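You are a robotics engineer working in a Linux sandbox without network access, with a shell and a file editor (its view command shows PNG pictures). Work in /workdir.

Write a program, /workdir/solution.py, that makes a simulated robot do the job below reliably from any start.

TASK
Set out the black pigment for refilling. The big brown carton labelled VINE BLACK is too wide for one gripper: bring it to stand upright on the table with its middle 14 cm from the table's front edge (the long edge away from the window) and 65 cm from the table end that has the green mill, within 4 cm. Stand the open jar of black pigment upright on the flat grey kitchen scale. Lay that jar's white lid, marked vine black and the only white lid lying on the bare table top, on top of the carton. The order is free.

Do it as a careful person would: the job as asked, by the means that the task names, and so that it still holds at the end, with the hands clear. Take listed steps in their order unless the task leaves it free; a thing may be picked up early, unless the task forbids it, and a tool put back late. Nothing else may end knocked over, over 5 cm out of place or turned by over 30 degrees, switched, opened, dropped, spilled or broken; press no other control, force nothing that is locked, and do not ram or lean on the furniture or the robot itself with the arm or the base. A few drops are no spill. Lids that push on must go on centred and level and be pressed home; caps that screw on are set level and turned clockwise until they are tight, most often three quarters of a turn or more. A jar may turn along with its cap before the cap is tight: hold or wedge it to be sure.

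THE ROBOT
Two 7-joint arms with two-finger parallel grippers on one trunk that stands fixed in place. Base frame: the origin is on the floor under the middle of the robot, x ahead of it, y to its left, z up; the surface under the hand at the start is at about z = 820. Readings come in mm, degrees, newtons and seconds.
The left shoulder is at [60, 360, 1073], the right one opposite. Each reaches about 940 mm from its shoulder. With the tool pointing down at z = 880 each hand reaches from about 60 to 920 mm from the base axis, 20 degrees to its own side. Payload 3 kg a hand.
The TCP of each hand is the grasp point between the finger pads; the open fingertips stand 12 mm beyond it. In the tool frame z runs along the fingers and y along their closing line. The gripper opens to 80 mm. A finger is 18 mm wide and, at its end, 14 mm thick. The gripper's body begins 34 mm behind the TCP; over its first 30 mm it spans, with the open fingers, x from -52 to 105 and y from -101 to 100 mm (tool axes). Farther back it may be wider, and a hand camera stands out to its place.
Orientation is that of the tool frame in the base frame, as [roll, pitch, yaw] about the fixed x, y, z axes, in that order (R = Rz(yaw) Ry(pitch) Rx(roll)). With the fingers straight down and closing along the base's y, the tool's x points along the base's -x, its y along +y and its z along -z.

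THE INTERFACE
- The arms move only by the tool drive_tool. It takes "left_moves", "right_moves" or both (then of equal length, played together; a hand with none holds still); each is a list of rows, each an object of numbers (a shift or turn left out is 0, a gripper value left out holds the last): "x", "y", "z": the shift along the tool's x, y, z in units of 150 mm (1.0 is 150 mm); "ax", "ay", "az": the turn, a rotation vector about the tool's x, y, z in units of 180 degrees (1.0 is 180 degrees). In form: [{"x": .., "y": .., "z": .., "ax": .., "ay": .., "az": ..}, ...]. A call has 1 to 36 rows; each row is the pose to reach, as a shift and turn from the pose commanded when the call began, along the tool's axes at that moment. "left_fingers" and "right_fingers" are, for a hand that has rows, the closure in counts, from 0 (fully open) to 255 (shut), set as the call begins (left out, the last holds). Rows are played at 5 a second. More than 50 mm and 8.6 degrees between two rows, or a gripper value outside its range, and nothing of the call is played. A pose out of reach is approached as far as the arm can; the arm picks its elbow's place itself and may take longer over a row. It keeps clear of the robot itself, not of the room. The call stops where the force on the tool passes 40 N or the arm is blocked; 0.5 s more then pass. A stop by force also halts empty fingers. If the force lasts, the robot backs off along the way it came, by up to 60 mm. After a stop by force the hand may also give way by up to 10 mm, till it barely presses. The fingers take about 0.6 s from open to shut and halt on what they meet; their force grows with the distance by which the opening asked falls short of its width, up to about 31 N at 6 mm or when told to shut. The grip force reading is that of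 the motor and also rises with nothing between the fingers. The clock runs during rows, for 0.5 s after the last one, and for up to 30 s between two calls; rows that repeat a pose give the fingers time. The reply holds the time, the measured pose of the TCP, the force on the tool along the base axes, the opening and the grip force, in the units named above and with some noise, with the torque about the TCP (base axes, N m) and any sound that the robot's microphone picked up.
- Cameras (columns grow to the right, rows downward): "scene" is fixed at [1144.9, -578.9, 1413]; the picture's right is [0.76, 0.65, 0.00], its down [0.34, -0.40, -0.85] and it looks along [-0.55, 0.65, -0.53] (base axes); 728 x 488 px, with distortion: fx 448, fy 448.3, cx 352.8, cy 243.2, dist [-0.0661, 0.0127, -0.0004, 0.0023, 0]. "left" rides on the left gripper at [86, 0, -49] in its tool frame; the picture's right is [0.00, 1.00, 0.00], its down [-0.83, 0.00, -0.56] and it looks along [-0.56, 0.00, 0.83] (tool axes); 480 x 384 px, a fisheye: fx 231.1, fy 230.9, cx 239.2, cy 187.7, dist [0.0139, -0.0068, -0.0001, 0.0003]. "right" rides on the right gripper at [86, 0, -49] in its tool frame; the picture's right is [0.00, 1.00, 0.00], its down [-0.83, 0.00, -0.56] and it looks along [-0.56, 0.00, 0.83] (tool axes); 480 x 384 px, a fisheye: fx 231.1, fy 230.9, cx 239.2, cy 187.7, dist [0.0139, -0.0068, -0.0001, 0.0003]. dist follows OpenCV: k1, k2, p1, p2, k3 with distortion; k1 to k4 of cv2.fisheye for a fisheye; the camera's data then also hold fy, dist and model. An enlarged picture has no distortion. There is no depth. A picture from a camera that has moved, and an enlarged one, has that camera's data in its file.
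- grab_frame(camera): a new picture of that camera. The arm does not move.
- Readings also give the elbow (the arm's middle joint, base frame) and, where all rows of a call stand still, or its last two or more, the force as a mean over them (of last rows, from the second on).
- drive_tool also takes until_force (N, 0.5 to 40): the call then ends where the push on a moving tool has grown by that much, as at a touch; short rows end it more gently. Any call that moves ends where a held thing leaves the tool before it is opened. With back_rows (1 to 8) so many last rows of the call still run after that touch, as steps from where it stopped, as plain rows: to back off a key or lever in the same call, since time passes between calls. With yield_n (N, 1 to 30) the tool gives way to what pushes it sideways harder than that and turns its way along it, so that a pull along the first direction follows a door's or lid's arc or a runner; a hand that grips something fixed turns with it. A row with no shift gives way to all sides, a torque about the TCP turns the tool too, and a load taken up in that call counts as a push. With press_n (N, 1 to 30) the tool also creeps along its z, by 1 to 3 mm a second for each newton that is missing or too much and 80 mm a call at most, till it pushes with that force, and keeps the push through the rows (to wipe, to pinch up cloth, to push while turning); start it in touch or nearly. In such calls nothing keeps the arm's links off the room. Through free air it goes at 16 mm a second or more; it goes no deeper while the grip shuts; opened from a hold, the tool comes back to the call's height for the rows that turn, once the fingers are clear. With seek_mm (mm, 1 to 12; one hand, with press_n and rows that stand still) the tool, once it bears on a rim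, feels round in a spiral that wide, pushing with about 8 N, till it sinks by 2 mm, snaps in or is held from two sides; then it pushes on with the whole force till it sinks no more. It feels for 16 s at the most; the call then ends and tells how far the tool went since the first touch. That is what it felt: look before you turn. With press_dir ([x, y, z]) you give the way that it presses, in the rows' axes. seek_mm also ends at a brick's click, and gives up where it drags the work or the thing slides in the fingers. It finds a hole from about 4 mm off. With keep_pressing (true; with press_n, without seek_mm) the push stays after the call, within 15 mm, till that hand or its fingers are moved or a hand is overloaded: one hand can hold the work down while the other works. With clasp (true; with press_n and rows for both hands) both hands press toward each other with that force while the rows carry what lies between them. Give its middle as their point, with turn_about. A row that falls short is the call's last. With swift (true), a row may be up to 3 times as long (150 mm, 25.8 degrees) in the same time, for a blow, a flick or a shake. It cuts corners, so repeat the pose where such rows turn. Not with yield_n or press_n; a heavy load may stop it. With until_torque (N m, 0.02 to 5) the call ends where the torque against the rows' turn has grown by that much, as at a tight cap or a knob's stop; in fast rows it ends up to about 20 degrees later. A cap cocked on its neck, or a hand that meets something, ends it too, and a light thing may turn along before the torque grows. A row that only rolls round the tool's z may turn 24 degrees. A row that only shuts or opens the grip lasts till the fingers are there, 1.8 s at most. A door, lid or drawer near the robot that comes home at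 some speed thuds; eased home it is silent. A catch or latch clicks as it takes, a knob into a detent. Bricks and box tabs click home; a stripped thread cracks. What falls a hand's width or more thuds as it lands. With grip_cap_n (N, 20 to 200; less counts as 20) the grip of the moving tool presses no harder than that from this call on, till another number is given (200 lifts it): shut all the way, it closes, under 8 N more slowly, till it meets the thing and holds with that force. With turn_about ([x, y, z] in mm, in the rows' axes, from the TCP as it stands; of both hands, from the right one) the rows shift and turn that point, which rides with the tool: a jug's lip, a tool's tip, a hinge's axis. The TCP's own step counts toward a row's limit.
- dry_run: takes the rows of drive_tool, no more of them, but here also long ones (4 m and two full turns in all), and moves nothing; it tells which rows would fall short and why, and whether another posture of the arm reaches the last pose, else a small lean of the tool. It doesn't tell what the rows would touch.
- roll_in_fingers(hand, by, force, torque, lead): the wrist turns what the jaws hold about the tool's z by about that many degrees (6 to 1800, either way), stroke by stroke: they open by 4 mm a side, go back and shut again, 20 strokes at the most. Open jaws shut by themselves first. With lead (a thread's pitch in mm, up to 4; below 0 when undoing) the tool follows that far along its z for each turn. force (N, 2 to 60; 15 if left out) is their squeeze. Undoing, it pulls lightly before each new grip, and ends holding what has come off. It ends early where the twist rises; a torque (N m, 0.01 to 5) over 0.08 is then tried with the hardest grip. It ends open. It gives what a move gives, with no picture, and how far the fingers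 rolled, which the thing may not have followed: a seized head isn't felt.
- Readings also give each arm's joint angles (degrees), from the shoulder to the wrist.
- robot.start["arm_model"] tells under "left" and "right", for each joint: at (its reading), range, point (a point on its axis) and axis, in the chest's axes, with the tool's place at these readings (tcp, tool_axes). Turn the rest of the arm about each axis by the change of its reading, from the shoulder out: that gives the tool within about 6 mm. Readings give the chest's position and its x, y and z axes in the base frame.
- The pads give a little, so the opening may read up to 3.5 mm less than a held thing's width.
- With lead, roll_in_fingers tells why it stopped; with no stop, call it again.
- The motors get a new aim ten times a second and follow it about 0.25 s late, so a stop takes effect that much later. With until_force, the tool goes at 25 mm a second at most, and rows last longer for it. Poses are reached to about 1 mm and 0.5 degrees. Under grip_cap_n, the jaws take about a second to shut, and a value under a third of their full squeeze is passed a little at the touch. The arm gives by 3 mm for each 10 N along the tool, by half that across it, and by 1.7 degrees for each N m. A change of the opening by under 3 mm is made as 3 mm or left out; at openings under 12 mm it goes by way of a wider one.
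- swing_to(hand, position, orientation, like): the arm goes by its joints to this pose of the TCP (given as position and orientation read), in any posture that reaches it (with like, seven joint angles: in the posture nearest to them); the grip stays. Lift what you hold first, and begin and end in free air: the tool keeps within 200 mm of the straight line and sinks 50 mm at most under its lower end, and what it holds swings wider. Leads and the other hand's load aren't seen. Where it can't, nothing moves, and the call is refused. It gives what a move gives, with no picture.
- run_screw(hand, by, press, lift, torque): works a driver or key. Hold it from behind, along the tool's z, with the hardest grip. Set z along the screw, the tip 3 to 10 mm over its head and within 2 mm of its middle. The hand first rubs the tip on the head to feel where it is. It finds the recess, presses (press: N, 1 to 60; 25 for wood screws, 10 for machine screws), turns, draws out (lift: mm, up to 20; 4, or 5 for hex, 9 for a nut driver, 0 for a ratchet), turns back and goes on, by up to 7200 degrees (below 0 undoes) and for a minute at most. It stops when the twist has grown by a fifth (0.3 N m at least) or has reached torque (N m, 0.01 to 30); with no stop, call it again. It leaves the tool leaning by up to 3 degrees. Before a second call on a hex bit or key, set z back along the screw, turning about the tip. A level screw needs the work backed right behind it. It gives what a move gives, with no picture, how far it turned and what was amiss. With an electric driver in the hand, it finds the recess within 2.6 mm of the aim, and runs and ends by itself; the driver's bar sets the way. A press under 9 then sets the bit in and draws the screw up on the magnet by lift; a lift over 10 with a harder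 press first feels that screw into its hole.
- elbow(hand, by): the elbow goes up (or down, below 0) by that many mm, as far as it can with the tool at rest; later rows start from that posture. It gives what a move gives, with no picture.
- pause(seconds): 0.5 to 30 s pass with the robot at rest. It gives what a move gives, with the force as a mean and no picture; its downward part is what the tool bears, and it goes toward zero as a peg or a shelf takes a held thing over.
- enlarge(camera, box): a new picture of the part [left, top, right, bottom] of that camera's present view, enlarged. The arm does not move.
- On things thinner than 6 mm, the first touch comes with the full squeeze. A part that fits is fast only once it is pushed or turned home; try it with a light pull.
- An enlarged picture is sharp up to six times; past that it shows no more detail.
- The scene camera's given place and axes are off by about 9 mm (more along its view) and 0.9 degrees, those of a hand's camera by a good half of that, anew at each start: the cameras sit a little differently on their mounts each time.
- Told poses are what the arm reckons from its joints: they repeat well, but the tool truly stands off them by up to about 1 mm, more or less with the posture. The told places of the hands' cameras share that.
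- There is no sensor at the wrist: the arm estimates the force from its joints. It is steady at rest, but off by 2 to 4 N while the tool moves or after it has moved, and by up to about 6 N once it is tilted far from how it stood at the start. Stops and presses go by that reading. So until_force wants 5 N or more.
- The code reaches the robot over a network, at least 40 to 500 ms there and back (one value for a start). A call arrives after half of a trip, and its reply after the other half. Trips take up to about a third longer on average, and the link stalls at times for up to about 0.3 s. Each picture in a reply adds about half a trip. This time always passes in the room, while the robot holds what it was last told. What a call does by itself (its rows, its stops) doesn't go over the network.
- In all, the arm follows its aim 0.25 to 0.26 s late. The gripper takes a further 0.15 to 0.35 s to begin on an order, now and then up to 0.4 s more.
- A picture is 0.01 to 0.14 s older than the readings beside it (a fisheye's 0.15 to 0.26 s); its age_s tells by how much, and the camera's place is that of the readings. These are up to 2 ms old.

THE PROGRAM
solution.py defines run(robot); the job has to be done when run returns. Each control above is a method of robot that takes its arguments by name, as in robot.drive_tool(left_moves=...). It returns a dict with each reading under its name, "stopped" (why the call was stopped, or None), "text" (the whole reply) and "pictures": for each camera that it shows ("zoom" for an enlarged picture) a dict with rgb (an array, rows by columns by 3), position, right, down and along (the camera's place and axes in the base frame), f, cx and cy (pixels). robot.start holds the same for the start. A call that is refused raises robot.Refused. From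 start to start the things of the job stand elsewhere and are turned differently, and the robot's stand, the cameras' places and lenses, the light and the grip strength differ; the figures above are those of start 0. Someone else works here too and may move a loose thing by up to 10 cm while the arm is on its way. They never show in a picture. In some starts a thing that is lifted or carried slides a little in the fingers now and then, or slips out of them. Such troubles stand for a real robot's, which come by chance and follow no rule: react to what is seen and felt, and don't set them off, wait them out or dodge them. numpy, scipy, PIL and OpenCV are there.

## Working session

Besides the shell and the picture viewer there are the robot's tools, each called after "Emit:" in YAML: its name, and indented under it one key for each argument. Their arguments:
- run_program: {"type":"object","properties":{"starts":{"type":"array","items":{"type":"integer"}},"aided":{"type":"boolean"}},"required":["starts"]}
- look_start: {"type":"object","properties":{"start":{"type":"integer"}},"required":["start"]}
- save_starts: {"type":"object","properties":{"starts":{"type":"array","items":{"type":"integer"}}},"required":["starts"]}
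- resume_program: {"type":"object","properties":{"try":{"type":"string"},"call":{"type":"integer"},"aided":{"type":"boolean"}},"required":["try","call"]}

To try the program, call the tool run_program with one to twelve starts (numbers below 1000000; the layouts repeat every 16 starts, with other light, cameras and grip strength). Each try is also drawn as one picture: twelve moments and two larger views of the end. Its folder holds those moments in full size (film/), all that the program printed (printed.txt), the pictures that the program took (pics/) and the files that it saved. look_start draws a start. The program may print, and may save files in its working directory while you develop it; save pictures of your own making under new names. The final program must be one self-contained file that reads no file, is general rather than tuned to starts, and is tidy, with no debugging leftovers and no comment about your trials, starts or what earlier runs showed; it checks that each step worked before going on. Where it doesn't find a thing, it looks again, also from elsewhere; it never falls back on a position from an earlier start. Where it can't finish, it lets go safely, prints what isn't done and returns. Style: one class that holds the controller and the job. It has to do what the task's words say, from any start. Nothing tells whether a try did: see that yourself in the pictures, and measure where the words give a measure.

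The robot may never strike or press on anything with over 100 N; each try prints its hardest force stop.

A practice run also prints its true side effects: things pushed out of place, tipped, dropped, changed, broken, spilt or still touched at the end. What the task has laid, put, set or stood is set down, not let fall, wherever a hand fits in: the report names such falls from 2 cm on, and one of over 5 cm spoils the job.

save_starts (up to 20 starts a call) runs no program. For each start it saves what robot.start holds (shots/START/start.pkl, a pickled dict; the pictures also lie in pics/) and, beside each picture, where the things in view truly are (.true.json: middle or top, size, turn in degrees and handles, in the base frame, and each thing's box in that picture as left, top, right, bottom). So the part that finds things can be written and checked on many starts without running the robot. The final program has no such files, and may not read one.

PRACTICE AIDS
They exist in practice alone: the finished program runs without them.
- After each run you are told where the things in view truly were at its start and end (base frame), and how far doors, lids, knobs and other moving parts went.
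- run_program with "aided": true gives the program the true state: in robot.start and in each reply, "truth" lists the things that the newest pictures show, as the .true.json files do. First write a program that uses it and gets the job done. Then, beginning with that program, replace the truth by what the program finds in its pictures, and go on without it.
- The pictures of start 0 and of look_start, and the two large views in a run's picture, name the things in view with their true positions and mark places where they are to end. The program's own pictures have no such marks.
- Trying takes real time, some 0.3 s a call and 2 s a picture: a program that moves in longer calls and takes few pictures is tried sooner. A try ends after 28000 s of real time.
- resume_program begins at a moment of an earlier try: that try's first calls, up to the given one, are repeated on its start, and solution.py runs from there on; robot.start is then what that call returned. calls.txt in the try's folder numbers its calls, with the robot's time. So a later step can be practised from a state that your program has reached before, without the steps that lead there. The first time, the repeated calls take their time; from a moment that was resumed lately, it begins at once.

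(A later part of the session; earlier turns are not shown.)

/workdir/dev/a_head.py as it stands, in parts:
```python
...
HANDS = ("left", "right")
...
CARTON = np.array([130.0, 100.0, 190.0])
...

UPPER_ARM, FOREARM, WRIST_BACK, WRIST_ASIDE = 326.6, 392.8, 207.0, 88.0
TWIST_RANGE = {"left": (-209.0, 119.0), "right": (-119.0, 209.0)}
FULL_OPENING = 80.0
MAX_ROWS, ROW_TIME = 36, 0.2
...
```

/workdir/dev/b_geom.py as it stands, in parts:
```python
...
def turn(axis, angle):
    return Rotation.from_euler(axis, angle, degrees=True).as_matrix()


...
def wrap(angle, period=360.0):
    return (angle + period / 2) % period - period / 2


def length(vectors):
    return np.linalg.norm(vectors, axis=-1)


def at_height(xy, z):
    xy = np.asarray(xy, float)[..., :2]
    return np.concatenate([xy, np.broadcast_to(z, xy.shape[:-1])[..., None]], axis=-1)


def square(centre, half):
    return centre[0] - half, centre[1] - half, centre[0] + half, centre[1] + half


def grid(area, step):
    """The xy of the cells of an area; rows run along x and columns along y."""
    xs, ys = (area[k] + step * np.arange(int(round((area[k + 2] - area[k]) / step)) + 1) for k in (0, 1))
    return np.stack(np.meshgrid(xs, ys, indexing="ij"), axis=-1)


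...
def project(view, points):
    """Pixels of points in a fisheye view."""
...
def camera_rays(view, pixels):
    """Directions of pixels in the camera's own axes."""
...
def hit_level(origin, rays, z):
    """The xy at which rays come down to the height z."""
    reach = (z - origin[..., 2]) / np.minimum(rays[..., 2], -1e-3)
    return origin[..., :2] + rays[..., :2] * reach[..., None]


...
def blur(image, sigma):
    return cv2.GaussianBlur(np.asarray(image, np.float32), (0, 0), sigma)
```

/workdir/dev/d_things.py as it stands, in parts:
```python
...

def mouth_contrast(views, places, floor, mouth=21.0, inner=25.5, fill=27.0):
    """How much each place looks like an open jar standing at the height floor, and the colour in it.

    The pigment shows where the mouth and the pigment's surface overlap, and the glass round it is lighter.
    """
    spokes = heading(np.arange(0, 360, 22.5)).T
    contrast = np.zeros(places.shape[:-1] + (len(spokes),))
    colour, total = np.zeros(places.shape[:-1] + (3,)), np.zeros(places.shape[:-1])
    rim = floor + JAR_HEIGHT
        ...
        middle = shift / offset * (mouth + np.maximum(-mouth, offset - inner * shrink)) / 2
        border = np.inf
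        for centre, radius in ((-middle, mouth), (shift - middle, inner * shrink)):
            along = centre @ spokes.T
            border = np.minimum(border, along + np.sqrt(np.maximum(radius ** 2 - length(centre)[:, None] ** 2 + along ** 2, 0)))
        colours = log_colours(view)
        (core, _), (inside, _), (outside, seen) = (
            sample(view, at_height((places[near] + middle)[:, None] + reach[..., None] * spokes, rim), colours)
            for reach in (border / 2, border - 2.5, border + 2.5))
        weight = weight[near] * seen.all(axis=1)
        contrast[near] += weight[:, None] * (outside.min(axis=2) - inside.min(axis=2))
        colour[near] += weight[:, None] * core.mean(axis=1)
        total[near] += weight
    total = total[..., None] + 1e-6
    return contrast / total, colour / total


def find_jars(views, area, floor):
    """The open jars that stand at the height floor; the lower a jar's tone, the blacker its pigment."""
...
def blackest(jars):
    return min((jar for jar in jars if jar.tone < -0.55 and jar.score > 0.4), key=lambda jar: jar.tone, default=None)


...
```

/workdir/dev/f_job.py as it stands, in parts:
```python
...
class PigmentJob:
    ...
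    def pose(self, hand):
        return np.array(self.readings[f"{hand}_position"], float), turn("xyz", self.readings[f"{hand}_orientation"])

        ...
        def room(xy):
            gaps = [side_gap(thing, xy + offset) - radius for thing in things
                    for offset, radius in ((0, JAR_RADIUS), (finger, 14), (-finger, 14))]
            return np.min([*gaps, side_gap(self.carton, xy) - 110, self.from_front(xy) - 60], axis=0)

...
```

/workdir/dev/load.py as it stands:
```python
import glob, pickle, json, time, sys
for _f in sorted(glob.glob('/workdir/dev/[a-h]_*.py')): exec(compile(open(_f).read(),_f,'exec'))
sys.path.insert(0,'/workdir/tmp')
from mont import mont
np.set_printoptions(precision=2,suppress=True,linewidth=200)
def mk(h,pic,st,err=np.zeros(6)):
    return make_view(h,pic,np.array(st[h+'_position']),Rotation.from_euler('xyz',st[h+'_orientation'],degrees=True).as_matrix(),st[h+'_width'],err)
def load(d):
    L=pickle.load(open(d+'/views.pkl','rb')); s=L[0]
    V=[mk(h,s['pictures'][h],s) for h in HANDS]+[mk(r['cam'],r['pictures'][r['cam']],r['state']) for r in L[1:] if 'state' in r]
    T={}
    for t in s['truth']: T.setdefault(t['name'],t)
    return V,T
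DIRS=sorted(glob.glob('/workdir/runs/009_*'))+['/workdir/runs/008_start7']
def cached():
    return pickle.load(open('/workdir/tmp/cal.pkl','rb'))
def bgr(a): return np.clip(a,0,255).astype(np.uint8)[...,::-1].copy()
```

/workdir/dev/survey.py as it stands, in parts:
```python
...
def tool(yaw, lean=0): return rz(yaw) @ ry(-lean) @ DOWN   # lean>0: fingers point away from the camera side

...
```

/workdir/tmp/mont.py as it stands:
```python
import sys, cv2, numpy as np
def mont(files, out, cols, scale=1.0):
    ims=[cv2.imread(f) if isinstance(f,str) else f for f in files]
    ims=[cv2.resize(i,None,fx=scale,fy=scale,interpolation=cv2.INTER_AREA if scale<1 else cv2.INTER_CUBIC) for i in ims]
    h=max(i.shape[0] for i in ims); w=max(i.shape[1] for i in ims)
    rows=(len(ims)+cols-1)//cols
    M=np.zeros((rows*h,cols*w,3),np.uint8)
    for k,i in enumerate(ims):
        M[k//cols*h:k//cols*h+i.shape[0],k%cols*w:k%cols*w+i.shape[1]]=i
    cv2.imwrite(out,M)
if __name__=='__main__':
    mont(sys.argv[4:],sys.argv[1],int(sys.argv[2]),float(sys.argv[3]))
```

View /workdir/tmp/m.png

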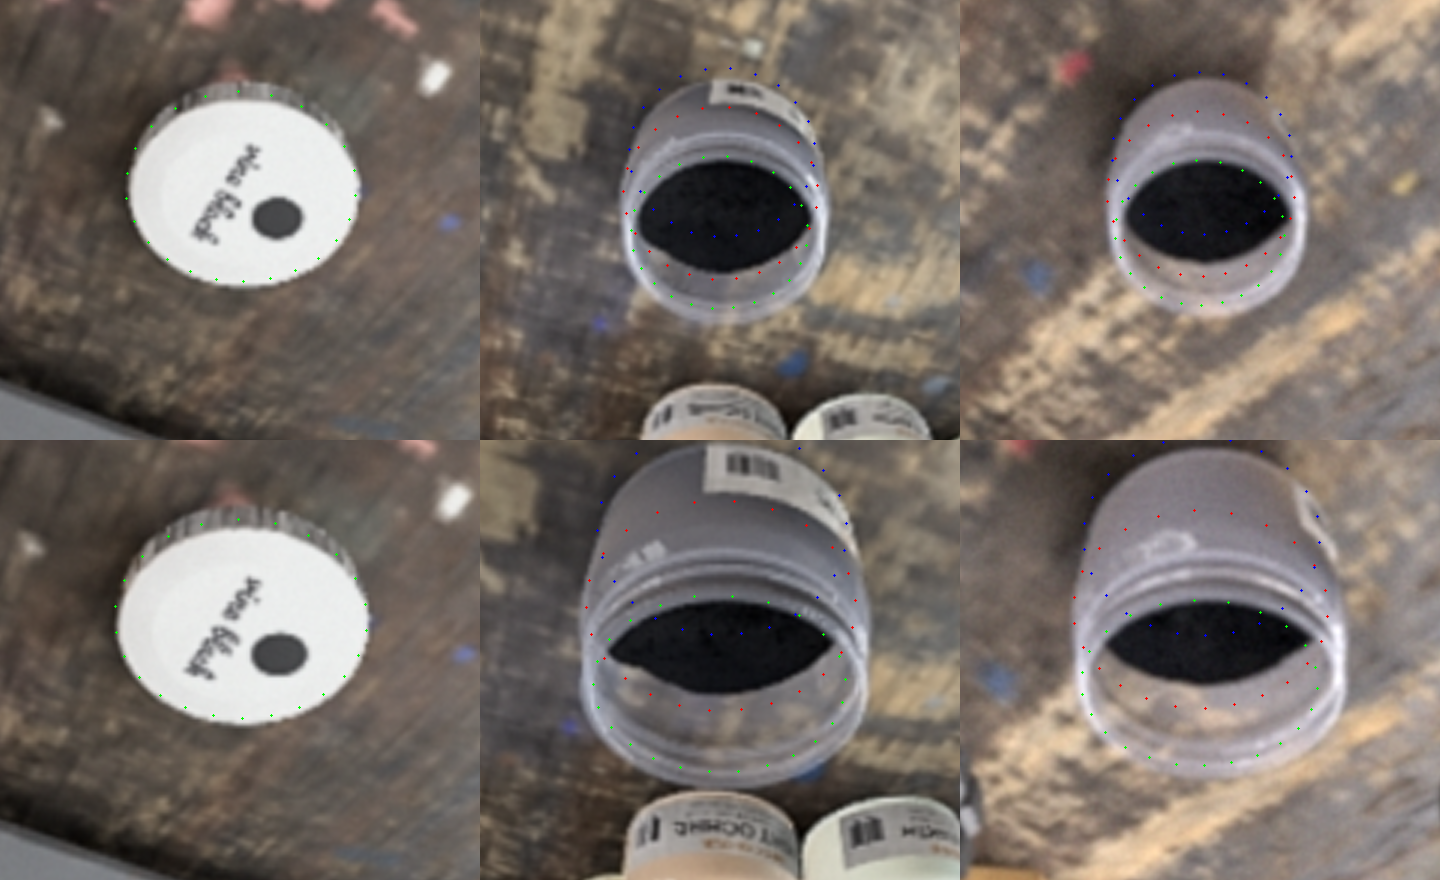

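View /workdir/tmp/m2.png

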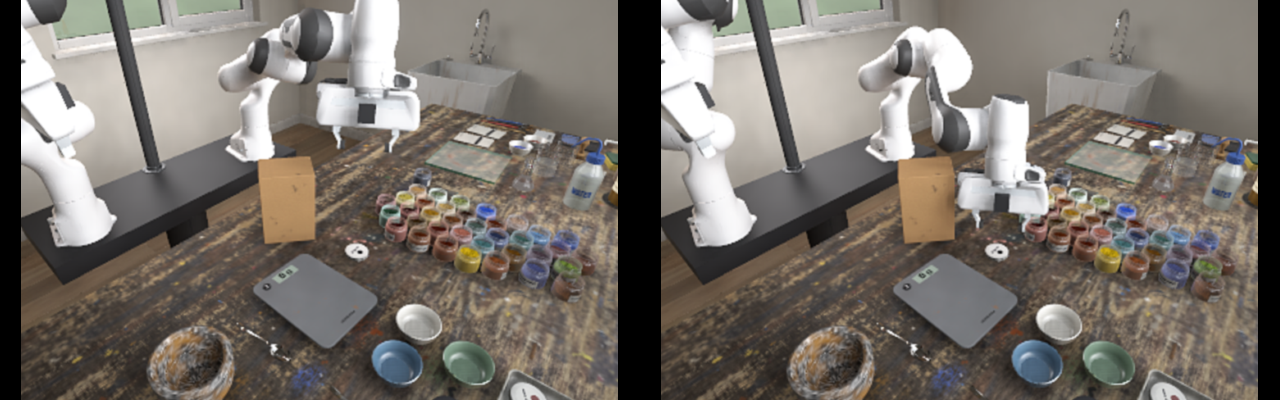

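```bash
cd /workdir && cp -r dev tmp/dev_v1 && cat > dev/e_plan.py <<'EOF'
# ---------------------------------------------------------------- the arms

def make_arm(start, hand):
    """An arm's model in the base frame, with joint limits that also keep the elbow from straightening."""
    model, chest, chest_axes = start["arm_model"][hand], np.array(start["chest position"]), np.array(start["chest axes"])
    low, high = np.array(model["range"], float).T
    low[3] = LEAST_ELBOW_BEND
    return SimpleNamespace(at=np.array(model["at"]), low=low, high=high, side=1 if hand == "left" else -1,
                           points=chest + model["point"] @ chest_axes, axes=model["axis"] @ chest_axes,
                           tcp=chest + model["tcp"] @ chest_axes, tool=(model["tool_axes"] @ chest_axes).T)


def posture_of(arm, joints):
    """For rows of joint angles: a point on each joint's axis, that axis, and the tool's pose."""
    turned, shift = np.tile(np.eye(3), (len(joints), 1, 1)), np.zeros((len(joints), 3))
    points, axes = [], []
    for point, axis, angles in zip(arm.points, arm.axes, (joints - arm.at).T):
        points.append(turned @ point + shift)
        axes.append(turned @ axis)
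        turned = turned @ Rotation.from_rotvec(angles[:, None] * axis, degrees=True).as_matrix()
        shift = points[-1] - turned @ point
    return SimpleNamespace(joints=joints, points=np.stack(points, axis=1), axes=np.stack(axes, axis=1),
                           tcp=turned @ arm.tcp + shift, tool=turned @ arm.tool)


def plain_joints(arm, tcp, axes, swivel=0.0):
    """Rough joint angles for rows of poses, with the elbow up and swung out by a swivel angle."""
    toward = tcp - arm.points[0]
    joints = np.tile([0.0, 20.0, 0.0, 90.0, 0.0, 70.0, (arm.low[6] + arm.high[6]) / 2], (len(tcp), 1))
    joints[:, 0] = np.degrees(np.arctan2(toward[:, 1], toward[:, 0])) * arm.axes[0, 2] - swivel
    joints[:, 2] = swivel
    rough = posture_of(arm, joints)
    rest = Rotation.from_matrix(axes @ rough.tool.transpose(0, 2, 1)).as_quat()
    joints[:, 6] += wrap(2 * np.degrees(np.arctan2((rest[:, :3] * rough.axes[:, 6]).sum(axis=1), rest[:, 3])))
    return joints


def reach_for(arm, joints, tcp, axes, lever=300.0):
    """The postures that reach rows of poses with the least change of the joints, and the joints' room to spare.

    That room is below 0 where the pose is not reached.
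    """
    for _ in range(25):
        posture = posture_of(arm, np.clip(joints, arm.low, arm.high))
        spin = Rotation.from_matrix(axes @ posture.tool.transpose(0, 2, 1)).as_rotvec()
        miss = np.hstack([(tcp - posture.tcp) / lever, spin])
        effect = np.dstack([np.cross(posture.axes, posture.tcp[:, None] - posture.points) / lever, posture.axes])
        stride = miss * np.minimum(1, 0.2 / (length(miss) + 1e-9))[:, None]
        change = effect @ np.linalg.solve(effect.transpose(0, 2, 1) @ effect + 0.004 * np.eye(6), stride[..., None])
        joints = posture.joints + np.degrees(change[..., 0])
    spare = np.minimum(posture.joints - arm.low, arm.high - posture.joints).min(axis=1)
    posture.spare = np.where(length(miss) * lever < 1, spare, -1.0)
    return posture


def on_tool(posture, balls):
    """Balls (x, y, z, radius) given in the tool's axes, in the base frame for each posture."""
    balls = np.broadcast_to(balls, (len(posture.tcp),) + np.shape(balls)[-2:])
    return np.dstack([posture.tcp[:, None] + balls[..., :3] @ posture.tool.transpose(0, 2, 1), balls[..., 3]])


def finger_balls(posture, openings):
    section = ((0, 12), (14, 12), (0, -4), (14, -4), (20, -9), (26, -15), (26, -34))
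    return on_tool(posture, [[(x, side * (opening / 2 + y), z, 0) for x, side, (y, z) in
                              product((-9, 0, 9), (-1, 1), section)] for opening in openings])


def arm_balls(arm, posture):
    """Balls that stand for the gripper's body, the wrist and the forearm, which bulges toward the other arm."""
    body = [*product((-30, 0, 30), np.linspace(-101, 101, 9), (-34, -80, -125), [0]),
            *product((-52, 65, 85, 105), (-22, 0, 22), (-34, -80), [0]), (0, 0, -140, 80), (0, 0, -207, 60)]
    wrist, back, inward = posture.points[:, 5], arm.side * posture.axes[:, 4], -arm.side * posture.axes[:, 5]
    forearm = [np.column_stack([wrist + along * back + aside * inward, np.full(len(wrist), FOREARM_RADIUS)])
               for along, aside in product(range(0, 281, 40), (0, 40, 80))]
    return np.hstack([on_tool(posture, body), np.stack(forearm, axis=1)])


# ---------------------------------------------------------------- room to move

def side_gap(thing, xy):
    """How far places are from a block's or a round thing's sides; below 0 within them."""
    if hasattr(thing, "radius"):
        return length(xy - thing.xy) - thing.radius
    beyond = np.abs((xy - thing.xy) @ turn("z", thing.yaw)[:2, :2]) - thing.size[:2] / 2
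    return length(np.maximum(beyond, 0)) + np.minimum(beyond.max(axis=-1), 0)


def top_of(thing):
    return thing.floor + (thing.height if hasattr(thing, "radius") else thing.size[2])


def clearance(balls, things):
    """The least gap between each row of balls (x, y, z, radius) and things."""
    least = np.full(balls.shape[:-2], np.inf)
    for thing in things:
        beyond = np.stack([side_gap(thing, balls[..., :2]), balls[..., 2] - top_of(thing)], axis=-1)
        gaps = length(np.maximum(beyond, 0)) + np.minimum(beyond.max(axis=-1), 0) - balls[..., 3]
        least = np.minimum(least, gaps.min(axis=-1))
    return least


def tightness(room, least, ease):
    """A cost that grows as room shrinks and is infinite below the least room."""
    return np.where(room < least, np.inf, 20 * np.exp(-np.maximum(room, least) / ease))


def plan_route(start, goal, room, step=6.0):
    """Corners of a way over the table that keeps off things; room tells the free gap at rows of places."""
    low = start - step * np.round((start - np.minimum(start, goal) + 200) / step)
    places = grid((*low, *(np.maximum(start, goal) + 200)), step)
    cells = np.arange(places[..., 0].size).reshape(places.shape[:2])
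    places, inner = places.reshape(-1, 2), cells[2:-2, 2:-2].ravel()
    tolls = 1 + 200 * np.exp(-np.maximum(room(places), -30) / 6)

    def cost(first, second):
        points = np.linspace(first, second, int(length(second - first) / 2) + 2)
        between = ((points[1:] + points[:-1]) / 2 - low) / step
        return ndimage.map_coordinates(tolls[cells], between.T, order=1).mean() * length(second - first)

    ends = np.concatenate([inner + i * cells.shape[1] + j for i, j in
                           ((0, 1), (1, -2), (1, -1), (1, 0), (1, 1), (1, 2), (2, -1), (2, 1))])
    starts = np.resize(inner, ends.shape)
    costs = length(places[ends] - places[starts]) * (tolls[ends] + tolls[starts]) / 2
    first, cell = (length(places - xy).argmin() for xy in (start, goal))
    _, before = dijkstra(sparse.csr_matrix((costs, (starts, ends)), (len(places),) * 2), directed=False,
                         indices=first, return_predecessors=True)
    way = [np.asarray(goal, float)]
    while cell != first and before[cell] != first:
        cell = before[cell]
        way.append(places[cell])
    way = [np.asarray(start, float)] + way[::-1]
    spent = np.cumsum([0] + [cost(a, b) for a, b in zip(way, way[1:])])
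    corners = [0]
    while corners[-1] < len(way) - 1:
        here = corners[-1]
        corners.append(next(k for k in range(len(way) - 1, here, -1)
                            if cost(way[here], way[k]) <= 1.05 * (spent[k] - spent[here]) + 25))
    return [way[k] for k in corners]


EOF
python3 - <<'EOF'
s=open('/workdir/dev/a_head.py').read()
s=s.replace('''UPPER_ARM, FOREARM, WRIST_BACK, WRIST_ASIDE = 326.6, 392.8, 207.0, 88.0
TWIST_RANGE = {"left": (-209.0, 119.0), "right": (-119.0, 209.0)}
''','''FOREARM_RADIUS, LEAST_ELBOW_BEND = 58.0, 36.0
''')
open('/workdir/dev/a_head.py','w').write(s)
EOF
cat > tmp/t11.py <<'EOF'
exec(open('/workdir/dev/load.py').read())
e,S=pickle.load(open('runs/010_start0/looks.pkl','rb'))
st=pickle.load(open('shots/0/start.pkl','rb'))
A={h:make_arm(st,h) for h in HANDS}
for n,V,T,z,r in S[:5]+S[-3:]:
    for h in HANDS:
        q=np.array([r[h+'_joint angles']]); p=posture_of(A[h],q)
        tcp=np.array([r[h+'_position']]); ax=turn('xyz',[r[h+'_orientation']])
        s=reach_for(A[h],plain_joints(A[h],tcp,ax),tcp,ax)
        print(n,h,p.tcp[0]-tcp[0],q[0].round(),s.joints[0].round(),s.spare.round())
r=[x for x in S if x[0]==240][0][4]
q=np.array([r['left_joint angles']]); ax=turn('xyz',[r['left_orientation']])
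carton=SimpleNamespace(xy=np.array([607.,-27]),yaw=47.5,size=CARTON,floor=820)
for z in (900,880,873,868,860):
    p=reach_for(A['left'],q,np.array([[801.5,8.7,z]]),ax); b=arm_balls(A['left'],p)
    print(z,p.joints.round(),p.points[0,5],clearance(b,[carton]),clearance(b[0,-24:,None],[carton]).round())
EOF
python3 tmp/t11.py
```

```text
4 left [ 0.2   0.49 -0.11] [ -2.  20.  -0.  77.  -1. 110.  -2.] [ -2.  20.  -0.  77.  -1. 110.  -2.] [41.]
4 right [ 0.09  0.16 -0.16] [-14.  14. -27.  89.   1. 106. -12.] [-37.  13.  -0.  89.  -4. 106.  -8.] [53.]
8 left [ 0.11 -0.29  0.56] [ -10.   12.   18.  102.  -11.   47. -163.] [   7.   12.   -1.  102.   -5.   47. -166.] [43.]
8 right [-0.15 -0.14  0.21] [-12.   7. -19. 101. -13.  76. -78.] [-30.   6.  -1. 101. -15.  76. -77.] [65.]
13 left [-0.26 -0.47 -0.55] [-15. -15.  15. 123.  18.  78.  65.] [  3. -15.  -1. 123.  14.  77.  68.] [51.]
13 right [-0.41 -0.34 -0.22] [ -0. -19.  -4. 131. -31.  71. -78.] [ -9. -19.   3. 131. -29.  70. -80.] [43.]
17 left [0.24 0.3  0.6 ] [-12.  23.  21.  84. -28.  79. -76.] [  7.  21.  -3.  84. -19.  77. -81.] [48.]
17 right [-0.57  0.51 -0.06] [  15.   12.    3.  102.  -12.   46. -150.] [  19.   12.   -2.  102.  -11.   46. -151.] [58.]
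21 left [ 0.29 -0.02 -0.75] [ -0.  20.  29.  84. -17.  83. -60.] [ 24.  17.  -1.  85.  -7.  81. -66.] [49.]
21 right [-0.2   0.2  -0.87] [ 16.  -9.   4. 114. -14.  80. -67.] [ 20.  -9.   1. 113. -14.  81. -67.] [61.]
595 left [ 0.31 -0.21  0.38] [   5.  -24.  -17.  126.    3.   79. -101.] [ -13.  -22.   -1.  126.    9.   79. -107.] [48.]
595 right [ 0.75 -0.31 -0.22] [ 26.  55.  35.  70. -31.  65. 108.] [48. 49.  0. 71.  0. 60. 95.] [24.]
603 left [ 0.21 -0.39  0.23] [ 12.  22.  -9.  84. -17.  76. -82.] [  7.  21.  -3.  84. -19.  77. -81.] [48.]
603 right [-0.21 -0.    0.04] [ -44.   34.   75.   98.  -51.   60. -129.] [  19.   12.   -2.  102.  -11.   46. -151.] [58.]
607 left [ 0.52 -0.18 -0.13] [ 22.  17.   1.  85.  -8.  81. -65.] [ 24.  17.  -1.  85.  -7.  81. -66.] [49.]
607 right [-0.23  0.56  0.21] [-91.  19. 120. 112. -29.  87. -54.] [ 20.  -9.   1. 114. -14.  81. -67.] [60.]
900 [[ 14.  57.  16.  61.  -5.  50. -36.]] [ 693.74   91.47 1079.18] [8.44] [ 48.  29.  24.  55.  42.  42.  70.  59.  60.  94.  85.  85. 124. 116. 116. 157. 151. 149. 193. 187. 184. 229. 224. 220.]
880 [[ 14.  59.  16.  61.  -5.  49. -36.]] [ 693.62   91.21 1059.22] [4.34] [ 37.  12.   4.  42.  24.  23.  56.  42.  42.  81.  69.  69. 111. 102. 101. 145. 138. 135. 181. 175. 171. 218. 212. 208.]
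873 [[ 14.  60.  16.  61.  -5.  48. -36.]] [ 693.58   91.12 1052.24] [-2.6] [ 33.   7.  -3.  37.  18.  16.  51.  36.  36.  76.  64.  63. 107.  97.  95. 141. 133. 130. 177. 170. 167. 214. 208. 204.]
868 [[ 15.  60.  16.  60.  -5.  48. -37.]] [ 693.55   91.05 1047.25] [-7.55] [ 31.   3.  -8.  34.  14.  11.  48.  32.  31.  73.  60.  59. 104.  94.  92. 138. 130. 127. 174. 167. 164. 211. 205. 201.]
860 [[ 15.  61.  16.  60.  -5.  47. -37.]] [ 693.49   90.94 1039.27] [-15.46] [ 28.  -2. -15.  30.   8.   4.  43.  25.  24.  67.  54.  52.  99.  88.  86. 133. 125. 121. 170. 162. 159. 207. 201. 196.]
```

```bash
cd /workdir && cat > tmp/t12.py <<'EOF'
exec(open('/workdir/dev/load.py').read())
e,S=pickle.load(open('runs/010_start0/looks.pkl','rb'))
D={n:(V[0],z) for n,V,T,z,r in S}
data=[]
for g,(ns,c) in enumerate((((432,435),(767,429)),((460,463),(560,206)))):
    for n in ns:
        v,z=D[n]; g_=blur(v.rgb.mean(2),.7); c=np.array(c,float)
        d=c-v.position[:2]; p=project(v,at_height(c-d/length(d)*10,z+47)).astype(int)
        lab,_=ndimage.label(g_<g_[p[1],p[0]]+25); m=lab==lab[p[1],p[0]]
        big=cv2.resize(m.astype(np.float32),None,fx=4,fy=4,interpolation=cv2.INTER_LINEAR)>.5
        cs=(max(cv2.findContours(big.astype(np.uint8),0,1)[0],key=len)[:,0]+.5)/4-.5
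        data.append((g,v,z,camera_rays(v,cs[::4])@v.axes.T))
def res(u):
    out=[]
    for g,v,z,r in data:
        c=u[2*g:2*g+2]
        out.append(np.maximum(length(hit_level(v.position,r,z+u[7])-c)-u[4],length(hit_level(v.position,r,z+u[6])-c)-u[5]))
    return np.concatenate(out+[(u[:4]-[767,429,560,206])*3])
s=least_squares(res,[767,429,560,206,21,25,25,47],loss='soft_l1'); print(s.x,np.std(s.fun))
EOF
python3 tmp/t12.py
```

```text
[767.81 428.64 560.36 207.55  20.29  25.51  19.97  47.42] 0.6858700880814316
```

```bash
cd /workdir && python3 - <<'EOF'
s=open('dev/d_things.py').read()
s=s.replace("inner=25.5, fill=27.0","inner=25.5, fill=22.0")
s=s.replace("for reach in (border / 2, border - 2.5, border + 2.5))","for reach in (border / 2, border - 2.5, border + 2.3 + offset / 12))")
open('dev/d_things.py','w').write(s)
EOF
cat > tmp/t12.py <<'EOF'
exec(open('/workdir/dev/load.py').read())
e,S=pickle.load(open('runs/010_start0/looks.pkl','rb'))
D={n:(V,z) for n,V,T,z,r in S}
for ns,c in (((432,435),(767,429)),((460,463),(560,206))):
    for n in ns:
        V,z=D[n]; print(n,[(j.xy-c,j.score.round(2),j.tone.round(2)) for j in find_jars(V,square(c,60),z)])
del S,D
for name,V,T,z,A,e in cached():
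    J=find_jars(V[-4:],(250,-560,1040,720),z); b=blackest(J)
    print(name,len(J),b.xy-T['pigment jar']['centre'][:2],b.score.round(2),[(j.tone.round(2).item(),j.score.round(2).item()) for j in sorted(J,key=lambda j:j.tone)[:4]])
EOF
python3 tmp/t12.py
```

```text
432 [(array([1.5, 0.5]), np.float64(1.45), np.float64(-1.17))]
435 [(array([0.5, 0.5]), np.float64(1.51), np.float64(-1.15))]
460 [(array([0.5, 2. ]), np.float64(1.44), np.float64(-1.22))]
463 [(array([0.5, 2. ]), np.float64(1.42), np.float64(-1.22))]
_start0 22 [ 0.5 -2. ] 1.24 [(-1.12, 1.24), (-0.04, 0.59), (-0.0, 1.58), (0.07, 1.59)]
_start1 25 [ 1.  -0.5] 1.3 [(-1.46, 1.3), (-0.1, 1.3), (-0.07, 1.39), (-0.07, 0.46)]
start11 22 [ 0.5 -1. ] 1.11 [(-1.07, 1.11), (-0.08, 0.65), (-0.06, 1.67), (-0.05, 1.59)]
start12 26 [-1.  0.] 1.09 [(-1.15, 1.09), (-0.0, 0.67), (0.05, 1.47), (0.09, 1.45)]
start13 26 [-1.   1.5] 1.2 [(-1.22, 1.2), (0.01, 1.49), (0.11, 0.68), (0.15, 0.9)]
start14 27 [-1.  1.] 1.1 [(-1.16, 1.1), (-0.63, 0.26), (-0.0, 0.64), (0.05, 1.58)]
_start2 27 [ 1. -1.] 0.91 [(-1.08, 0.91), (0.12, 0.39), (0.13, 1.2), (0.15, 1.24)]
start31 24 [ 0.5 -0.5] 0.96 [(-1.17, 0.96), (0.05, 0.4), (0.08, 1.48), (0.09, 1.4)]
_start4 27 [-1.5  0. ] 1.02 [(-1.3, 1.02), (0.02, 1.33), (0.02, 0.42), (0.09, 1.29)]
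_start5 30 [ 0.5 -1. ] 1.07 [(-1.21, 1.07), (-0.56, 0.29), (-0.22, 0.32), (0.13, 0.45)]
_start7 19 [0.  0.5] 1.1 [(-1.19, 1.1), (0.01, 1.22), (0.18, 1.35), (0.26, 0.7)]
```

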